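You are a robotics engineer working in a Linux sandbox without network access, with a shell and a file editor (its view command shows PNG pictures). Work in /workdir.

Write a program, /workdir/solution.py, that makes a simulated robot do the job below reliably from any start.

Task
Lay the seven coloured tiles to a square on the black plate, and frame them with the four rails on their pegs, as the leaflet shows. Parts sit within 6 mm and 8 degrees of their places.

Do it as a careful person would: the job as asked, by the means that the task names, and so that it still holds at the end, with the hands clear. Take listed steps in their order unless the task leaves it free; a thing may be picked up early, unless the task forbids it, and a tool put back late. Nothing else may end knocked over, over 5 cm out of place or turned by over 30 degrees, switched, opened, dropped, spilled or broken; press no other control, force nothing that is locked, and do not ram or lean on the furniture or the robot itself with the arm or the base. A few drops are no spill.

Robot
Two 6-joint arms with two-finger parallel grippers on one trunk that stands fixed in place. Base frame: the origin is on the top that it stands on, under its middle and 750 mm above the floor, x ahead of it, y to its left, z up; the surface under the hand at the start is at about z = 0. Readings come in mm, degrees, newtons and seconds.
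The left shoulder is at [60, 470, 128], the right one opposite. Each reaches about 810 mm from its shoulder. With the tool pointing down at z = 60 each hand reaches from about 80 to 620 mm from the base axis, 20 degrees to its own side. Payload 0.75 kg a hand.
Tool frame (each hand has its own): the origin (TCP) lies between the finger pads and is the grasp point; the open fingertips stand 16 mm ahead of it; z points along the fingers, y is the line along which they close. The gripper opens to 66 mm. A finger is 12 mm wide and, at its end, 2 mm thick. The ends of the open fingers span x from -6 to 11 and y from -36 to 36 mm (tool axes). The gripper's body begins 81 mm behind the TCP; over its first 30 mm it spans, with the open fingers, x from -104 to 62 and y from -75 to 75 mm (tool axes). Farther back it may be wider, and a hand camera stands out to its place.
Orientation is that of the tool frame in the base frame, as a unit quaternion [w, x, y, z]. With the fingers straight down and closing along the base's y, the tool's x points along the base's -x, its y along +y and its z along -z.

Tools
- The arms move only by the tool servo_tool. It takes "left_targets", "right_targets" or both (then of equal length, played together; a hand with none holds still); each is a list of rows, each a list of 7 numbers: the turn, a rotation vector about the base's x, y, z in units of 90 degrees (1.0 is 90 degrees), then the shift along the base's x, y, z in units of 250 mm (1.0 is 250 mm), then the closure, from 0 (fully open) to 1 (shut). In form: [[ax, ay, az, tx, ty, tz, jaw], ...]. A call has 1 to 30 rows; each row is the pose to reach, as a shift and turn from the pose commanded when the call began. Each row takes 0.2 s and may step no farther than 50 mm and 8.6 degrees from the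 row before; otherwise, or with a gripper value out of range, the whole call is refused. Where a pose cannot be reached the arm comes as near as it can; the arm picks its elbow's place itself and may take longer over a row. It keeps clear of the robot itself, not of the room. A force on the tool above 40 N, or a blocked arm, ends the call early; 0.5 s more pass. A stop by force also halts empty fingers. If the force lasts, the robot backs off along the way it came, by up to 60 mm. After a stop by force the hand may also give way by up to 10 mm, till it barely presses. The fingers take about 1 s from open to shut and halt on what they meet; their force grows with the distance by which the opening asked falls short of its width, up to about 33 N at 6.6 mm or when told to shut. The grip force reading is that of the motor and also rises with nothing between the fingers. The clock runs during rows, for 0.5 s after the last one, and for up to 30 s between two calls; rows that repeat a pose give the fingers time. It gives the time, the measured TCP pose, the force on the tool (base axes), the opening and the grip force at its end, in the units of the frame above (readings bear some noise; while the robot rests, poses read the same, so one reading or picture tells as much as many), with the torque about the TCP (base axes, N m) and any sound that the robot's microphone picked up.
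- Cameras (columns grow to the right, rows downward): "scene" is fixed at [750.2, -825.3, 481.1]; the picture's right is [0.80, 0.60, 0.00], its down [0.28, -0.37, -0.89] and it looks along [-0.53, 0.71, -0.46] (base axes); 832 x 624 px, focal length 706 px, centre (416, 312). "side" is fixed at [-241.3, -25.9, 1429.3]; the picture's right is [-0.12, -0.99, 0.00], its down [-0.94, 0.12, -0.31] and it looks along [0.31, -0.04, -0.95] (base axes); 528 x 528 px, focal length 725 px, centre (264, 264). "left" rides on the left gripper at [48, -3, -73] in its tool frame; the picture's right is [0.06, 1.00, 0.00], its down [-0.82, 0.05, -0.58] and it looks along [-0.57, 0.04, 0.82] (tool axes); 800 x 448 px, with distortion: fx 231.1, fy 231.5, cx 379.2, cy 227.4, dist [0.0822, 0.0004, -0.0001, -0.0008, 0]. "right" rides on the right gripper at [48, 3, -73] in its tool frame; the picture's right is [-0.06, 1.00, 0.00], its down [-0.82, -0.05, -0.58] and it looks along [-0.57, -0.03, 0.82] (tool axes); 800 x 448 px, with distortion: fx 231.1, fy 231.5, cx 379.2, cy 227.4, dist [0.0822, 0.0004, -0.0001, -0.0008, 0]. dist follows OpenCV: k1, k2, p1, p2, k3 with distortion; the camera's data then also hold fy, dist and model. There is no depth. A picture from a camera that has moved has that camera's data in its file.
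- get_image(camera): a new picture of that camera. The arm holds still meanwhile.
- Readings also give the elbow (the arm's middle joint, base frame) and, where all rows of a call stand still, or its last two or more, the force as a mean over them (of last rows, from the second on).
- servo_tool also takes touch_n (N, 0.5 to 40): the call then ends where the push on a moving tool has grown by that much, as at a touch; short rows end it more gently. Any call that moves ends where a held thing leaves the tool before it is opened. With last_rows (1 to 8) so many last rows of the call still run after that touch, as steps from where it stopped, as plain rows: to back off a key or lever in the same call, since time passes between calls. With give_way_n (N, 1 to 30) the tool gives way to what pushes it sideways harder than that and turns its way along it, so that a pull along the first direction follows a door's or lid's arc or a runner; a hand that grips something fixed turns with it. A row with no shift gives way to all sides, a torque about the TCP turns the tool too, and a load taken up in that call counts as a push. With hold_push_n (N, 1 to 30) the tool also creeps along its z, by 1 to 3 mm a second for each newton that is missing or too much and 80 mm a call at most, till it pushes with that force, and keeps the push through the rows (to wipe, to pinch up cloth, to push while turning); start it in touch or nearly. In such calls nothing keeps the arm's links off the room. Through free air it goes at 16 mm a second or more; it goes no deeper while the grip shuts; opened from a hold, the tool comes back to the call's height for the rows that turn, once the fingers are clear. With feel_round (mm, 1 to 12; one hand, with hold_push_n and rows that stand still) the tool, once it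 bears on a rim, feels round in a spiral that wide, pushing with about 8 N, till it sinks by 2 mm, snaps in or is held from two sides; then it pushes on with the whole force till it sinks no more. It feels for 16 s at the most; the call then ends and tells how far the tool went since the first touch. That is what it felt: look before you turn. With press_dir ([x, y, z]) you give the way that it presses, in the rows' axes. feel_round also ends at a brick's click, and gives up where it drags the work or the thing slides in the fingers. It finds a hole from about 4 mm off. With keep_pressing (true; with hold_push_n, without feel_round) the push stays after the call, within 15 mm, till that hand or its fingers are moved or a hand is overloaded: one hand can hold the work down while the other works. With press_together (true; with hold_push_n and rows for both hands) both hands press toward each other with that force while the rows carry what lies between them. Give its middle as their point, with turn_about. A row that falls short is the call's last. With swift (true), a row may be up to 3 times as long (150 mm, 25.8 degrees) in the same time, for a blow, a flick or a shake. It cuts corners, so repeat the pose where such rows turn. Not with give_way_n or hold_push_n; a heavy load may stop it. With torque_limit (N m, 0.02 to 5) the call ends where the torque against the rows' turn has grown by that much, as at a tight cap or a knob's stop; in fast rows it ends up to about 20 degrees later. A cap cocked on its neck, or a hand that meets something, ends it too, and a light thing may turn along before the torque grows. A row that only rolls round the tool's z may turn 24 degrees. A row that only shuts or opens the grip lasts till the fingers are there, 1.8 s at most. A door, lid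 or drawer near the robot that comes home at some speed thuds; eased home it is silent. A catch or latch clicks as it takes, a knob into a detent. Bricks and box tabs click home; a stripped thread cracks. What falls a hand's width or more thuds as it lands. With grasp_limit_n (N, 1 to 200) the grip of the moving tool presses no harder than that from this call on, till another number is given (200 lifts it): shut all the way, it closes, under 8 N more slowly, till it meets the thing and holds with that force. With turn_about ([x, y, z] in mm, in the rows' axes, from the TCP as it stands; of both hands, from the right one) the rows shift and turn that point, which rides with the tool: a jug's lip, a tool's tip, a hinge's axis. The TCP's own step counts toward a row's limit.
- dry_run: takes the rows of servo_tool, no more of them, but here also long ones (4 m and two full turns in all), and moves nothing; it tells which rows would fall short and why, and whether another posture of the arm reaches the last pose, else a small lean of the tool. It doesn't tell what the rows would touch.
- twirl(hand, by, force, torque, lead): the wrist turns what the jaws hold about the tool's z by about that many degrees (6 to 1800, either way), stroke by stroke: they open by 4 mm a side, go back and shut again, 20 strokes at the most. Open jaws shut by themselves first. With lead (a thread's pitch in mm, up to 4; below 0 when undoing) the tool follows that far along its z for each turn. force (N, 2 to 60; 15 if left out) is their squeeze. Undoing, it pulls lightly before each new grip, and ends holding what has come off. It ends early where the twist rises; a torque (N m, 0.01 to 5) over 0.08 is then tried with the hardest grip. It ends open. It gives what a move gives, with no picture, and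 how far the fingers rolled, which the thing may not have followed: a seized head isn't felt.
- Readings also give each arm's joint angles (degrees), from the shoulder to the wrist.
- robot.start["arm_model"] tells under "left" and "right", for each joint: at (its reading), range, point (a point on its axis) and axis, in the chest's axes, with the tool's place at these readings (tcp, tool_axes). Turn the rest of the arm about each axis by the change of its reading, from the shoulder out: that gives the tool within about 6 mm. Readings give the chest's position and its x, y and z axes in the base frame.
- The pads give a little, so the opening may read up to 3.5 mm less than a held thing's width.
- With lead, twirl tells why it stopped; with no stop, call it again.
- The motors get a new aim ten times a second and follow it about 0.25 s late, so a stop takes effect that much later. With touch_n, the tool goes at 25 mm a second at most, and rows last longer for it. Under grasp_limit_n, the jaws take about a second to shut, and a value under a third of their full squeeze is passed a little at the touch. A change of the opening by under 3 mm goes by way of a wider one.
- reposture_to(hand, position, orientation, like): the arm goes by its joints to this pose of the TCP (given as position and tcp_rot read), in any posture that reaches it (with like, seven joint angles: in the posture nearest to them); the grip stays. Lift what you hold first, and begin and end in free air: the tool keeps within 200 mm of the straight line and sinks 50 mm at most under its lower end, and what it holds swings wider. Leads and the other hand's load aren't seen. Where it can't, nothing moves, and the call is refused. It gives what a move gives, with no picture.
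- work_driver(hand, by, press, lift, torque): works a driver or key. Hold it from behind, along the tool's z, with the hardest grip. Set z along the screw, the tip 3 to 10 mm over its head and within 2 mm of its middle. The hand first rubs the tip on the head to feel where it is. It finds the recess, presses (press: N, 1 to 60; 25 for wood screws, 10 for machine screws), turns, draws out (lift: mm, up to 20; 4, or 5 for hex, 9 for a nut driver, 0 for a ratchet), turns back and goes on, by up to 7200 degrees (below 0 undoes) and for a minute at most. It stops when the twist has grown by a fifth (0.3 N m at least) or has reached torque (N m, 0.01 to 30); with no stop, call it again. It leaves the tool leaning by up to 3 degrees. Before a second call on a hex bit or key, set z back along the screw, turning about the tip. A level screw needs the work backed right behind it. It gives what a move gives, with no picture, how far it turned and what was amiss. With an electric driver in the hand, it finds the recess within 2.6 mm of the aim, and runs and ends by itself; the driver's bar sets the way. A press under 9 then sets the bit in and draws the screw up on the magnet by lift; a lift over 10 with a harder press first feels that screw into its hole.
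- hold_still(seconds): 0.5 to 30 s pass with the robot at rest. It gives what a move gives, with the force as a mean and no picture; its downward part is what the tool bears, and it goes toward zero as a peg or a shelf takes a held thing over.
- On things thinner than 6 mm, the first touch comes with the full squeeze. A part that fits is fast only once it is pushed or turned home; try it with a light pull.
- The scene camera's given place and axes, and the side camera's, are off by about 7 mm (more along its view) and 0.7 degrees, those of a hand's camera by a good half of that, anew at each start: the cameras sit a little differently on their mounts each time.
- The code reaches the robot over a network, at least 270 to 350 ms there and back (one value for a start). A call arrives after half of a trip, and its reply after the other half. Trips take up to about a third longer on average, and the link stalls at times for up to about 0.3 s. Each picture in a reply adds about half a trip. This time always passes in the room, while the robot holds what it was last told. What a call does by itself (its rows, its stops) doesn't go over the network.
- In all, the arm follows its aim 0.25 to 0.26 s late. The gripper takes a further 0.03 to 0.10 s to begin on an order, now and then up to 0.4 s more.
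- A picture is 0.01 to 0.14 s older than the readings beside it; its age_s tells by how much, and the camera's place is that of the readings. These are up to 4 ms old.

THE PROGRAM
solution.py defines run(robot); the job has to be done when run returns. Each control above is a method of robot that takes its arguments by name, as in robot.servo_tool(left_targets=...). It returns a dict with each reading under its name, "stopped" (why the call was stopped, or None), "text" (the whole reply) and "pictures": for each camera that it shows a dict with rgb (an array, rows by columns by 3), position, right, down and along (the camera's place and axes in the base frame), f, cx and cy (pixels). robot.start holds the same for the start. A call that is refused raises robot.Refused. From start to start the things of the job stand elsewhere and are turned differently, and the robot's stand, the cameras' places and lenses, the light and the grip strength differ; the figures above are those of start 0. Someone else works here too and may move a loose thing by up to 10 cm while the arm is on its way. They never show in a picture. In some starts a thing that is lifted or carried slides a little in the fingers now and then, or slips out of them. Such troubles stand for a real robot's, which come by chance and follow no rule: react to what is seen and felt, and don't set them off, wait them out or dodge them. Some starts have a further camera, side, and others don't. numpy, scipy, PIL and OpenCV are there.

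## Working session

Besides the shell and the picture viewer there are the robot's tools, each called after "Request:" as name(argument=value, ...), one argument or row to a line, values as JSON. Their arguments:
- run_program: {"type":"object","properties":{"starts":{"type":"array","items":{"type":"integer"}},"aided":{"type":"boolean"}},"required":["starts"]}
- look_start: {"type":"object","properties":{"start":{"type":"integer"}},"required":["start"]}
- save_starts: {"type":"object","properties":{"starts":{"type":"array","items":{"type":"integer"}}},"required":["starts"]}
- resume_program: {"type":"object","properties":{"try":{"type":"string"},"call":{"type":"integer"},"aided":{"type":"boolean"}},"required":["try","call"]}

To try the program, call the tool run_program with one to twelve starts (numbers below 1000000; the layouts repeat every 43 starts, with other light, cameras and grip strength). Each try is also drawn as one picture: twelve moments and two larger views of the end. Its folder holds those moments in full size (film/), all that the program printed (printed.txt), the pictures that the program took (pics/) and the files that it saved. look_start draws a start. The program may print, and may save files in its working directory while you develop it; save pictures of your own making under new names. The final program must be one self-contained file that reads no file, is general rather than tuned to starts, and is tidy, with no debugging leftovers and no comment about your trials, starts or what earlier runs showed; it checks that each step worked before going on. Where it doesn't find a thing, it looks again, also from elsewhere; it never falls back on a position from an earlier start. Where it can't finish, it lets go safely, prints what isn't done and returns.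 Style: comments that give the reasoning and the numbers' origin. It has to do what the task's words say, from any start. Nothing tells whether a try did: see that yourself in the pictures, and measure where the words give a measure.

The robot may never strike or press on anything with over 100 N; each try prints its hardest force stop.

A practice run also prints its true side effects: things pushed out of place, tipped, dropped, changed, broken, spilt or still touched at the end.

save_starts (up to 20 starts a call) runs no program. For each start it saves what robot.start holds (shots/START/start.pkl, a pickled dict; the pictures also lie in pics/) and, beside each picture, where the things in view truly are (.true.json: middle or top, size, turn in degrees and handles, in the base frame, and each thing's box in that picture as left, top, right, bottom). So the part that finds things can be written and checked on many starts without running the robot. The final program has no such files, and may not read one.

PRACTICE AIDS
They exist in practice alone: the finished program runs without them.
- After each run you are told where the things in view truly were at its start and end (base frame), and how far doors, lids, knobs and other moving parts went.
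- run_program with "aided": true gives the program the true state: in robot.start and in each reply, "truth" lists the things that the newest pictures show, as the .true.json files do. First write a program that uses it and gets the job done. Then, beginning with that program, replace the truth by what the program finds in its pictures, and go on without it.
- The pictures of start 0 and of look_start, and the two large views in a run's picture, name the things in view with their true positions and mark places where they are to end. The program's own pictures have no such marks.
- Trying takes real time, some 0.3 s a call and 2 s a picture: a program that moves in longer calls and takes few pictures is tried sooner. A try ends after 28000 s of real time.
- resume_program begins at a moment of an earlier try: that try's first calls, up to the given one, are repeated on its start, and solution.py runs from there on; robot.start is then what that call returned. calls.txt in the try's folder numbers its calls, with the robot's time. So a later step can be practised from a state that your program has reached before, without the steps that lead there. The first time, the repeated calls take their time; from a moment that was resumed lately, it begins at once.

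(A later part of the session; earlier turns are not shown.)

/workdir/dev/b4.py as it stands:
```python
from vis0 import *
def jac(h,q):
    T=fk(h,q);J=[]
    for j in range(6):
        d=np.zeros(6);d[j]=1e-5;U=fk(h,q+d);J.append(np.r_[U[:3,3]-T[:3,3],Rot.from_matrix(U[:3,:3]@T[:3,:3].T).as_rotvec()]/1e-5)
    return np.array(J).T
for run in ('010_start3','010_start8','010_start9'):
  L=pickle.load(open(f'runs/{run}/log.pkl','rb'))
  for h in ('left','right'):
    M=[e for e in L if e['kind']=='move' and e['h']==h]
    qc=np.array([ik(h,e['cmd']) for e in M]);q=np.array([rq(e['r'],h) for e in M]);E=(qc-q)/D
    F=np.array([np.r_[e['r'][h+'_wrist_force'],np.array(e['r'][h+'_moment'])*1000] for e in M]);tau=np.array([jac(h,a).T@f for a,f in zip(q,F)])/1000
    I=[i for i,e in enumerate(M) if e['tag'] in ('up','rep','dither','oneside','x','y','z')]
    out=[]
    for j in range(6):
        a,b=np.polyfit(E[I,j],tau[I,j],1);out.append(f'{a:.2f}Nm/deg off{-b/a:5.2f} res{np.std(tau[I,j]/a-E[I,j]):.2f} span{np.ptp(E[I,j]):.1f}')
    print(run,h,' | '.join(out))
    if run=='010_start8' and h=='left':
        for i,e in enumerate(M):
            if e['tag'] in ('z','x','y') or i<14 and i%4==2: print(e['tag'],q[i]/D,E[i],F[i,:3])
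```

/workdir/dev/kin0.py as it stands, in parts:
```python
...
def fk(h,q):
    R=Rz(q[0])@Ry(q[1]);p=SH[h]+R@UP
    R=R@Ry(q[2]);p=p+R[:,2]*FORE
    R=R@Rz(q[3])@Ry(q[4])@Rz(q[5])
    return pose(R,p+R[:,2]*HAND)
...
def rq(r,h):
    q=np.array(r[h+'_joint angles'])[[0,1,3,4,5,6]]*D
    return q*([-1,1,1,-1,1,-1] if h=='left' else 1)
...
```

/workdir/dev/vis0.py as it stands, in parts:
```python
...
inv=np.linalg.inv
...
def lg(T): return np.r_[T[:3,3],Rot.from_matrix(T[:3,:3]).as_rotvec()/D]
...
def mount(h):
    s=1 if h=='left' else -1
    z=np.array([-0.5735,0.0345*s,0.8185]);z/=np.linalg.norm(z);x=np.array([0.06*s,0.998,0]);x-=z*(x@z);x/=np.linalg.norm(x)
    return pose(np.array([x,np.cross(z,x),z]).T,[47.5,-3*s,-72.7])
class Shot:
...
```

```bash
cd /workdir && sed -i "s/M=\[e for e in L if e\['kind'\]=='move' and e\['h'\]==h\]/M=[e for e in L if e['kind']=='move' and e['h']==h and ik(h,e['cmd']) is not None]/" dev/b4.py && python3 dev/b4.py
```

```text
010_start3 left -0.44Nm/deg off-0.50 res0.57 span0.7 | -0.17Nm/deg off 2.37 res6.02 span2.3 | -3.21Nm/deg off-2.02 res0.40 span2.1 | 0.20Nm/deg off 0.84 res0.56 span0.2 | 1.77Nm/deg off 1.30 res0.71 span1.5 | -0.03Nm/deg off-0.47 res0.67 span0.6
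010_start3 right -0.24Nm/deg off-0.17 res0.98 span0.6 | -0.65Nm/deg off 0.49 res1.26 span2.0 | -3.39Nm/deg off-0.69 res0.28 span1.5 | -0.50Nm/deg off-0.38 res0.21 span0.3 | 2.28Nm/deg off 0.06 res0.36 span0.9 | -0.08Nm/deg off 0.51 res0.32 span0.8
010_start8 left -0.36Nm/deg off-0.57 res0.64 span0.6 | -0.23Nm/deg off 0.98 res4.59 span2.6 | -2.77Nm/deg off-4.26 res0.54 span2.2 | -0.33Nm/deg off 1.40 res0.29 span0.5 | 0.96Nm/deg off 4.26 res1.40 span1.3 | -0.04Nm/deg off-0.59 res0.61 span0.8
None [-49.4  10.  105.3 -12.8  86.6 -26.7] [-0.77 -0.64 -4.51  0.53  5.17 -1.46] [-1.3  2.   0.4]
None [-53.7   2.3 115.8  -2.9  87.4  -3.4] [-1.03 -2.19 -2.97  0.9   4.59 -0.96] [ 4.1 -5.9 -0.5]
None [-57.4   9.6 105.7  11.6  87.6  29.3] [-0.94 -1.66 -2.97  1.22  3.35  0.11] [-2.4  4.2 -0.1]
z [-59.3  37.1  68.6  -1.2  74.8  -9.1] [-0.68 -0.99 -4.03  1.2   4.52 -0.88] [ 3.2 -5.   1.3]
z [-59.3  37.1  68.6  -1.2  74.8  -9.1] [-0.68 -0.95 -3.91  1.2   4.36 -0.88] [ 1.8 -2.   1.5]
z [-59.3  37.1  68.7  -1.2  74.6  -9.1] [-0.68 -0.9  -3.9   1.2   4.4  -0.88] [ 1.3 -1.3  1.9]
z [-59.4  37.1  68.8  -1.2  74.5  -9.1] [-0.58 -0.86 -3.88  1.2   4.34 -0.88] [ 2.3 -3.4  1.3]
z [-59.4  37.1  69.   -1.2  74.3  -9.1] [-0.58 -0.81 -3.97  1.2   4.38 -0.88] [ 0.7 -1.1  1.6]
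z [-59.4  37.1  69.   -1.2  74.1  -9.1] [-0.58 -0.77 -3.85  1.2   4.42 -0.88] [ 2.4 -1.9  2.6]
z [-59.4  37.1  69.1  -1.2  74.   -9.1] [-0.58 -0.72 -3.84  1.2   4.36 -0.88] [ 1.4 -2.2  2.2]
z [-59.4  37.2  69.3  -1.2  73.7  -9.1] [-0.58 -0.77 -3.93  1.2   4.5  -0.88] [ 1.9 -2.5  1.7]
z [-59.4  37.2  69.3  -1.2  73.6  -9.1] [-0.58 -0.73 -3.82  1.2   4.44 -0.88] [ 0.7 -2.   2.9]
z [-59.4  37.2  69.3  -1.2  73.4  -9.1] [-0.58 -0.68 -3.71  1.2   4.49 -0.88] [ 1.6 -1.2  3.3]
z [-59.4  37.3  69.4  -1.2  73.3  -9.1] [-0.58 -0.73 -3.7   1.2   4.43 -0.88] [-1.1 -0.4  2.7]
z [-59.4  37.3  69.7  -1.2  73.1  -9.1] [-0.58 -0.68 -3.89  1.2   4.47 -0.88] [ 0.8 -2.5  3.4]
z [-59.4  37.3  69.7  -1.2  73.   -9.1] [-0.58 -0.63 -3.78  1.2   4.41 -0.88] [ 0.  -0.2  2.2]
x [-59.4  37.3  69.7  -1.2  73.   -9.1] [-0.49 -0.52 -3.98  1.2   4.5  -0.79] [1.1 0.7 2.4]
x [-59.4  37.5  69.7  -1.2  73.   -9.1] [-0.39 -0.61 -4.18  1.2   4.59 -0.69] [-1.5  3.2  1.3]
x [-59.4  37.6  69.7  -1.2  73.   -9.1] [-0.3  -0.59 -4.39  1.2   4.68 -0.6 ] [-4.3  5.7  0.5]
x [-59.2  37.7  69.5  -1.2  73.1  -9. ] [-0.4  -0.58 -4.39  1.2   4.67 -0.6 ] [-6.1  9.2 -0.3]
x [-59.2  37.8  69.5  -1.2  73.1  -8.9] [-0.31 -0.56 -4.59  1.2   4.76 -0.61] [-5.1  8.4 -0.7]
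x [-59.1  37.9  69.3  -1.2  73.2  -8.8] [-0.31 -0.55 -4.6   1.2   4.75 -0.61] [-6.1 10.2 -0.3]
x [-59.   38.   69.1  -1.3  73.2  -8.7] [-0.32 -0.53 -4.61  1.3   4.84 -0.62] [-2.8  5.6 -0.2]
x [-58.9  38.1  69.   -1.3  73.2  -8.6] [-0.32 -0.51 -4.72  1.3   4.93 -0.62] [-6.4  9.1 -0.5]
x [-58.8  38.2  68.8  -1.3  73.4  -8.5] [-0.33 -0.5  -4.73  1.3   4.82 -0.63] [-5.2  9.3  0.5]
x [-58.7  38.3  68.5  -1.3  73.5  -8.4] [-0.34 -0.48 -4.64  1.3   4.82 -0.64] [-6.3  8.9 -0.4]
x [-58.7  38.4  68.2  -1.3  73.7  -8.4] [-0.24 -0.46 -4.55  1.3   4.71 -0.54] [-5.9  8.6 -0.4]
x [-58.5  38.6  68.1  -1.3  73.7  -8.2] [-0.35 -0.54 -4.66  1.3   4.8  -0.65] [-5.6  9.5 -0.2]
y [-58.5  38.7  67.8  -1.3  73.9  -8.2] [-0.41 -0.44 -4.72  1.3   4.76 -0.71] [-6.1  8.9  0.5]
y [-58.5  38.9  67.6  -1.3  73.9  -8.2] [-0.46 -0.44 -4.88  1.3   4.92 -0.76] [-5.6  9.5  0. ]
y [-58.5  39.1  67.2  -1.3  74.1  -8.2] [-0.52 -0.44 -4.84  1.3   4.88 -0.82] [-6.6  9.4 -0.9]
y [-58.5  39.4  66.6  -1.3  74.4  -8.2] [-0.57 -0.53 -4.61  1.3   4.74 -0.87] [-5.8  9.4 -0.1]
y [-58.5  39.5  66.4  -1.3  74.5  -8.2] [-0.63 -0.43 -4.77  1.3   4.8  -0.93] [-5.7  9.9 -0.9]
y [-58.5  39.6  66.1  -1.3  74.7  -8.3] [-0.68 -0.32 -4.84  1.3   4.77 -0.88] [-5.8 10.7 -0.3]
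y [-58.5  39.8  65.8  -1.3  74.7  -8.3] [-0.74 -0.32 -4.92  1.3   4.93 -0.94] [-5.7  9.2 -0.7]
y [-58.5  40.   65.5  -1.3  74.9  -8.3] [-0.79 -0.31 -4.99  1.3   4.9  -0.99] [-5.9  9.6 -0.9]
y [-58.7  40.2  65.1  -1.3  75.   -8.4] [-0.65 -0.3  -4.97  1.3   4.97 -0.95] [-5.9 10.4 -1.6]
y [-58.7  40.5  64.6  -1.3  75.2  -8.5] [-0.7  -0.39 -4.85  1.3   4.94 -0.9 ] [-6.1 10.  -0.5]
y [-58.8  40.7  64.2  -1.3  75.4  -8.6] [-0.66 -0.37 -4.84  1.3   4.91 -0.86] [-6.  10.6 -0.8]
y [-58.8  40.9  63.9  -1.3  75.6  -8.6] [-0.71 -0.36 -4.93  1.3   4.89 -0.91] [-5.8 10.4 -1.4]
010_start8 right -0.31Nm/deg off 0.12 res0.68 span0.6 | -0.64Nm/deg off 0.45 res1.20 span2.0 | -3.58Nm/deg off-0.79 res0.20 span1.5 | -0.64Nm/deg off 0.09 res0.16 span0.5 | 2.29Nm/deg off 0.20 res0.33 span1.1 | -0.07Nm/deg off 0.06 res0.33 span0.9
010_start9 left -0.19Nm/deg off-0.13 res1.35 span0.6 | -0.07Nm/deg off 7.19 res13.67 span2.4 | -2.97Nm/deg off-0.43 res0.50 span2.2 | 0.28Nm/deg off 0.70 res0.34 span0.4 | 2.34Nm/deg off-0.46 res0.55 span1.4 | -0.06Nm/deg off-0.49 res0.35 span0.9
010_start9 right -0.33Nm/deg off 0.45 res0.81 span0.6 | -0.61Nm/deg off 0.34 res1.22 span2.0 | -2.83Nm/deg off-0.80 res0.41 span2.0 | 0.30Nm/deg off-0.91 res0.39 span0.4 | 1.00Nm/deg off-0.26 res0.96 span1.5 | -0.04Nm/deg off 0.68 res0.56 span1.1
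```

```bash
cd /workdir && cat > dev/b5.py <<'E'
from vis0 import *
ims=[];S=[]
for s in list(range(46))+[86,87]:
    d=pickle.load(open(f'shots/{s}/start.pkl','rb'));S.append(np.r_[d['left_position'],d['right_position']])
    ims.append(cv2.resize(d['pictures']['left']['rgb'][:260],None,fx=.45,fy=.45,interpolation=cv2.INTER_AREA))
S=np.array(S);print(S.min(0),S.max(0))
cv2.imwrite('v/a.png',np.vstack([np.hstack(ims[i:i+4]) for i in range(0,48,4)])[:,:,::-1])
E
python3 dev/b5.py
```

```text
[ 287.7   -8.4  203.1  260.2 -456.3  210.5] [404.7 470.5 292.3 401.8 -32.1 343.4]
```

View /workdir/v/a.png

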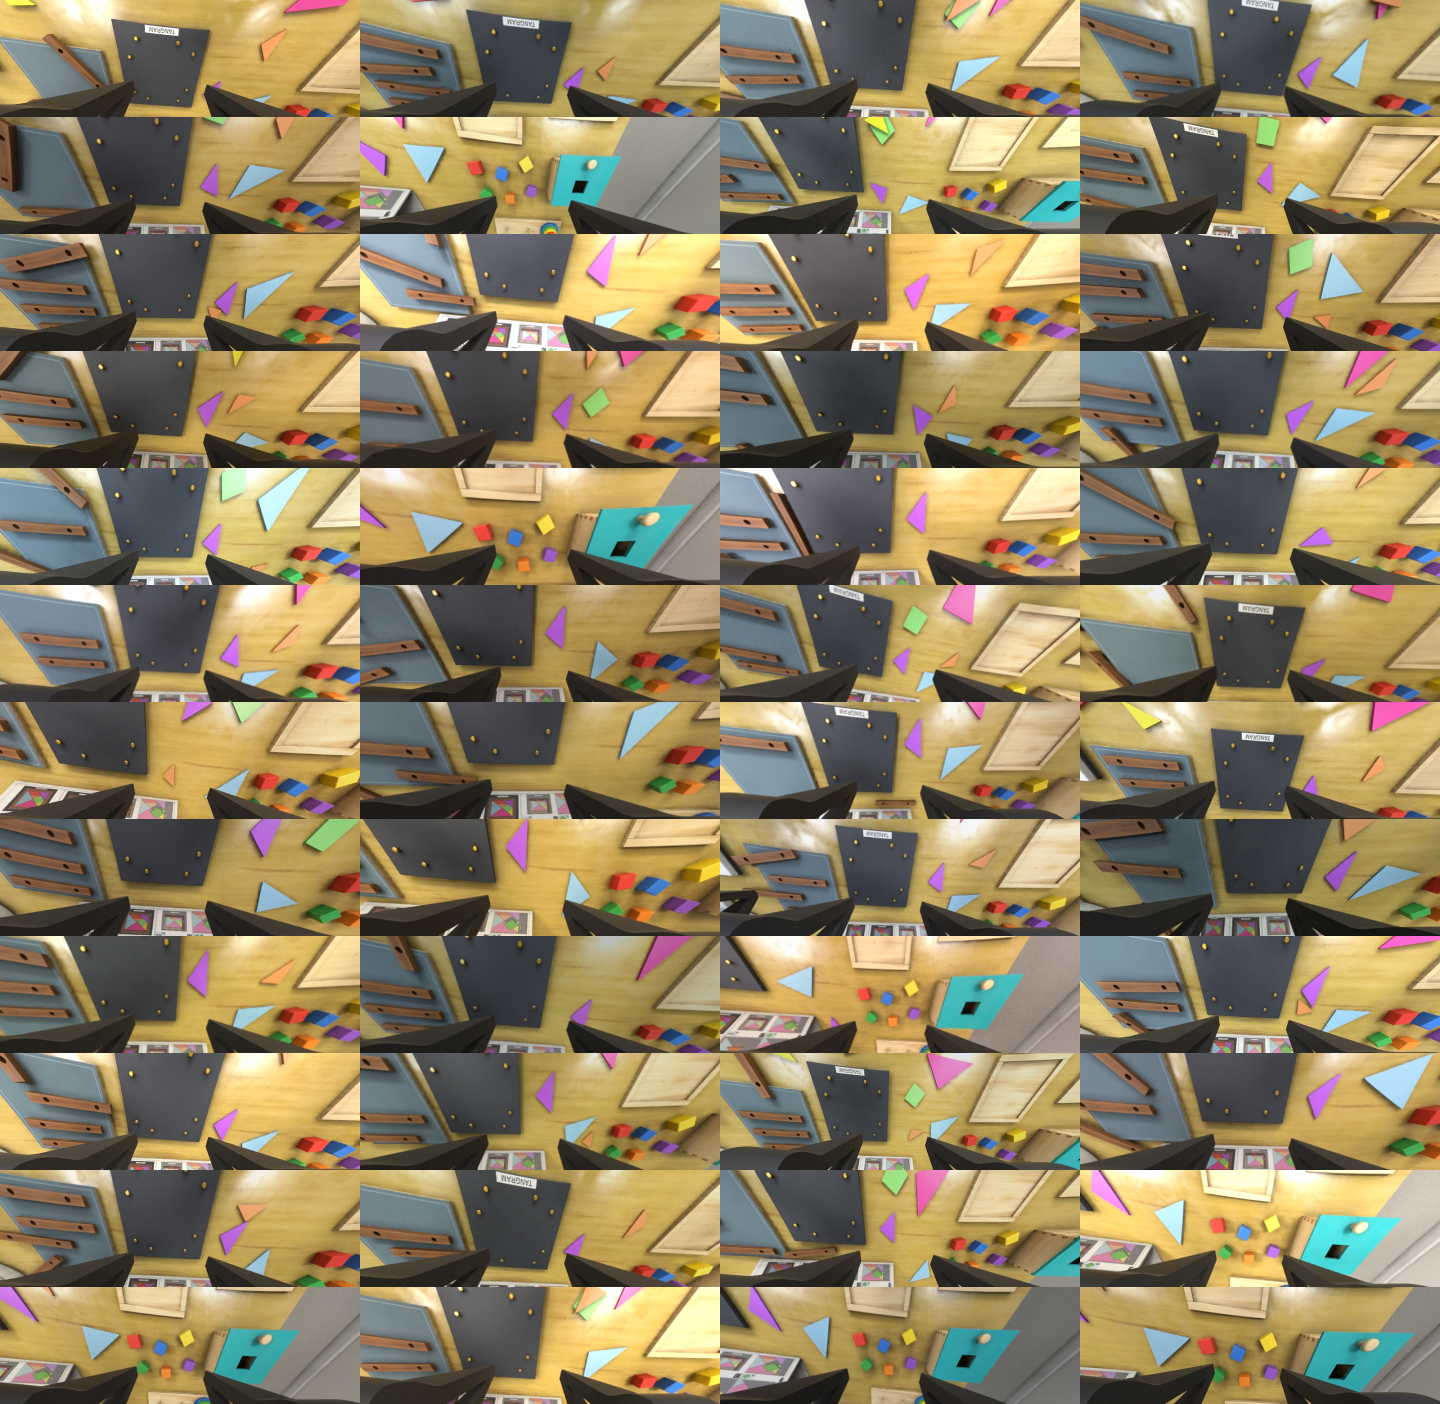

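```bash
cd /workdir && cat > dev/b6.py <<'E'
from vis0 import *
for h in ('left','right'):
  X=[];Y=[]
  for run in ('010_start3','010_start8','008_start9','008_start3'):
    L=pickle.load(open(f'runs/{run}/log.pkl','rb'))
    x=[]
    for e in L:
        if e['kind']=='pic' and e['h']==h:
            p=e['r']['pictures'][h];x.append(lg(inv(mount(h))@inv(fk(h,rq(e['last'],h)))@Shot(p).C));X.append(inv(fk(h,rq(e['last'],h)))@Shot(p).C)
    print(run,h,np.mean(x,0),np.std(x,0))
  np.set_printoptions(precision=4);print(np.mean(X,0));np.set_printoptions(precision=2)
print({k:v for k,v in p.items() if k!='rgb'})
print(L[3]['r']['text'])
E
python3 dev/b6.py; ls runs/010_start3 runs/010_start3/pics | head -20; du -sh runs; df -h . | tail -1
```

```text
010_start3 left [ 0.28  0.23  1.06  0.03  0.01 -0.  ] [0.25 0.21 0.22 0.05 0.05 0.03]
010_start8 left [-0.37  0.04 -0.3  -0.09  0.04 -0.01] [0.14 0.22 0.18 0.05 0.03 0.03]
008_start9 left [-0.02  0.06 -0.29 -0.07  0.08 -0.1 ] [0.37 0.36 0.35 0.12 0.1  0.07]
008_start3 left [ 0.19  0.18  1.12 -0.04  0.04 -0.04] [0.66 0.47 0.36 0.1  0.14 0.13]
[[  0.0612  -0.8165  -0.5741  47.1686]
 [  0.9981   0.0499   0.0354  -2.9338]
 [ -0.0002  -0.5752   0.818  -72.4402]
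 [  0.       0.       0.       1.    ]]
010_start3 right [-0.76  0.98  0.09 -0.08  0.09  0.02] [0.71 0.36 0.2  0.08 0.03 0.03]
010_start8 right [-0.55 -1.45 -0.2  -0.09 -0.    0.04] [0.83 0.35 0.22 0.08 0.04 0.05]
008_start9 right [-0.17 -0.4  -0.28 -0.09  0.04 -0.03] [0.87 0.71 0.59 0.11 0.12 0.1 ]
008_start3 right [-0.2   0.04  0.06 -0.06  0.04  0.02] [1.   1.03 0.6  0.1  0.07 0.07]
[[ -0.0597  -0.8162  -0.5747  47.7322]
 [  0.9982  -0.0492  -0.0338   2.6916]
 [ -0.0007  -0.5757   0.8177 -72.6634]
 [  0.       0.       0.       1.    ]]
{'position': array([277.5, -13.5, 164.5]), 'right': array([-0.93,  0.33,  0.14]), 'down': array([0.33, 0.64, 0.69]), 'along': array([ 0.14,  0.69, -0.71]), 'f': 231.1, 'cx': 379.2, 'cy': 227.4, 'fy': 231.5, 'dist': array([ 0.08,  0.  , -0.  , -0.  ,  0.  ]), 'model': 'radial', 'age_s': 0.041}
clock: 6.9
left_position: [279.6, 399.7, 256.7]
left_tcp_rot: [-0.002, -0.001, 1.0, -0.007]
left_wrist_force: [5.0, -1.6, 1.7]
left_moment: [-0.01, -0.21, 0.01]
left_finger_gap: 65.9
left_grip_force: 0.0
left_joint angles: [17.1, -24.1, 0.0, 108.3, 0.8, 95.8, 17.2]
left_elbow: [-4.9, 489.9, 426.0]
right_position: [282.6, -398.9, 261.5]
right_tcp_rot: [0.002, 0.0, 1.0, 0.0]
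right_wrist_force: [4.0, 1.7, 1.9]
right_moment: [0.02, -0.23, -0.01]
right_finger_gap: 65.9
right_grip_force: 0.0
right_joint angles: [17.7, -23.5, 0.0, 106.9, 0.0, 96.5, 17.7]
right_elbow: [-2.2, -489.9, 426.9]
right joints allow a turn about the tool's z of: [150.0, -190.0]
chest position: [-0.0, 0.1, 127.9]
chest axes: [[1.0, 0.0, 0.0], [0.0, 1.0, 0.0], [0.0, 0.0, 1.0]]
runs/010_start3:
calls.txt
film
film.png
log.pkl
pics
printed.txt
solution.py

runs/010_start3/pics:
000_left.json
000_left.png
000_right.json
000_right.png
000_scene.json
000_scene.png
000_side.json
000_side.png
007_left.json
007_left.png
514M	runs
/dev/vda        252G  2.5G   79G   3% /
```

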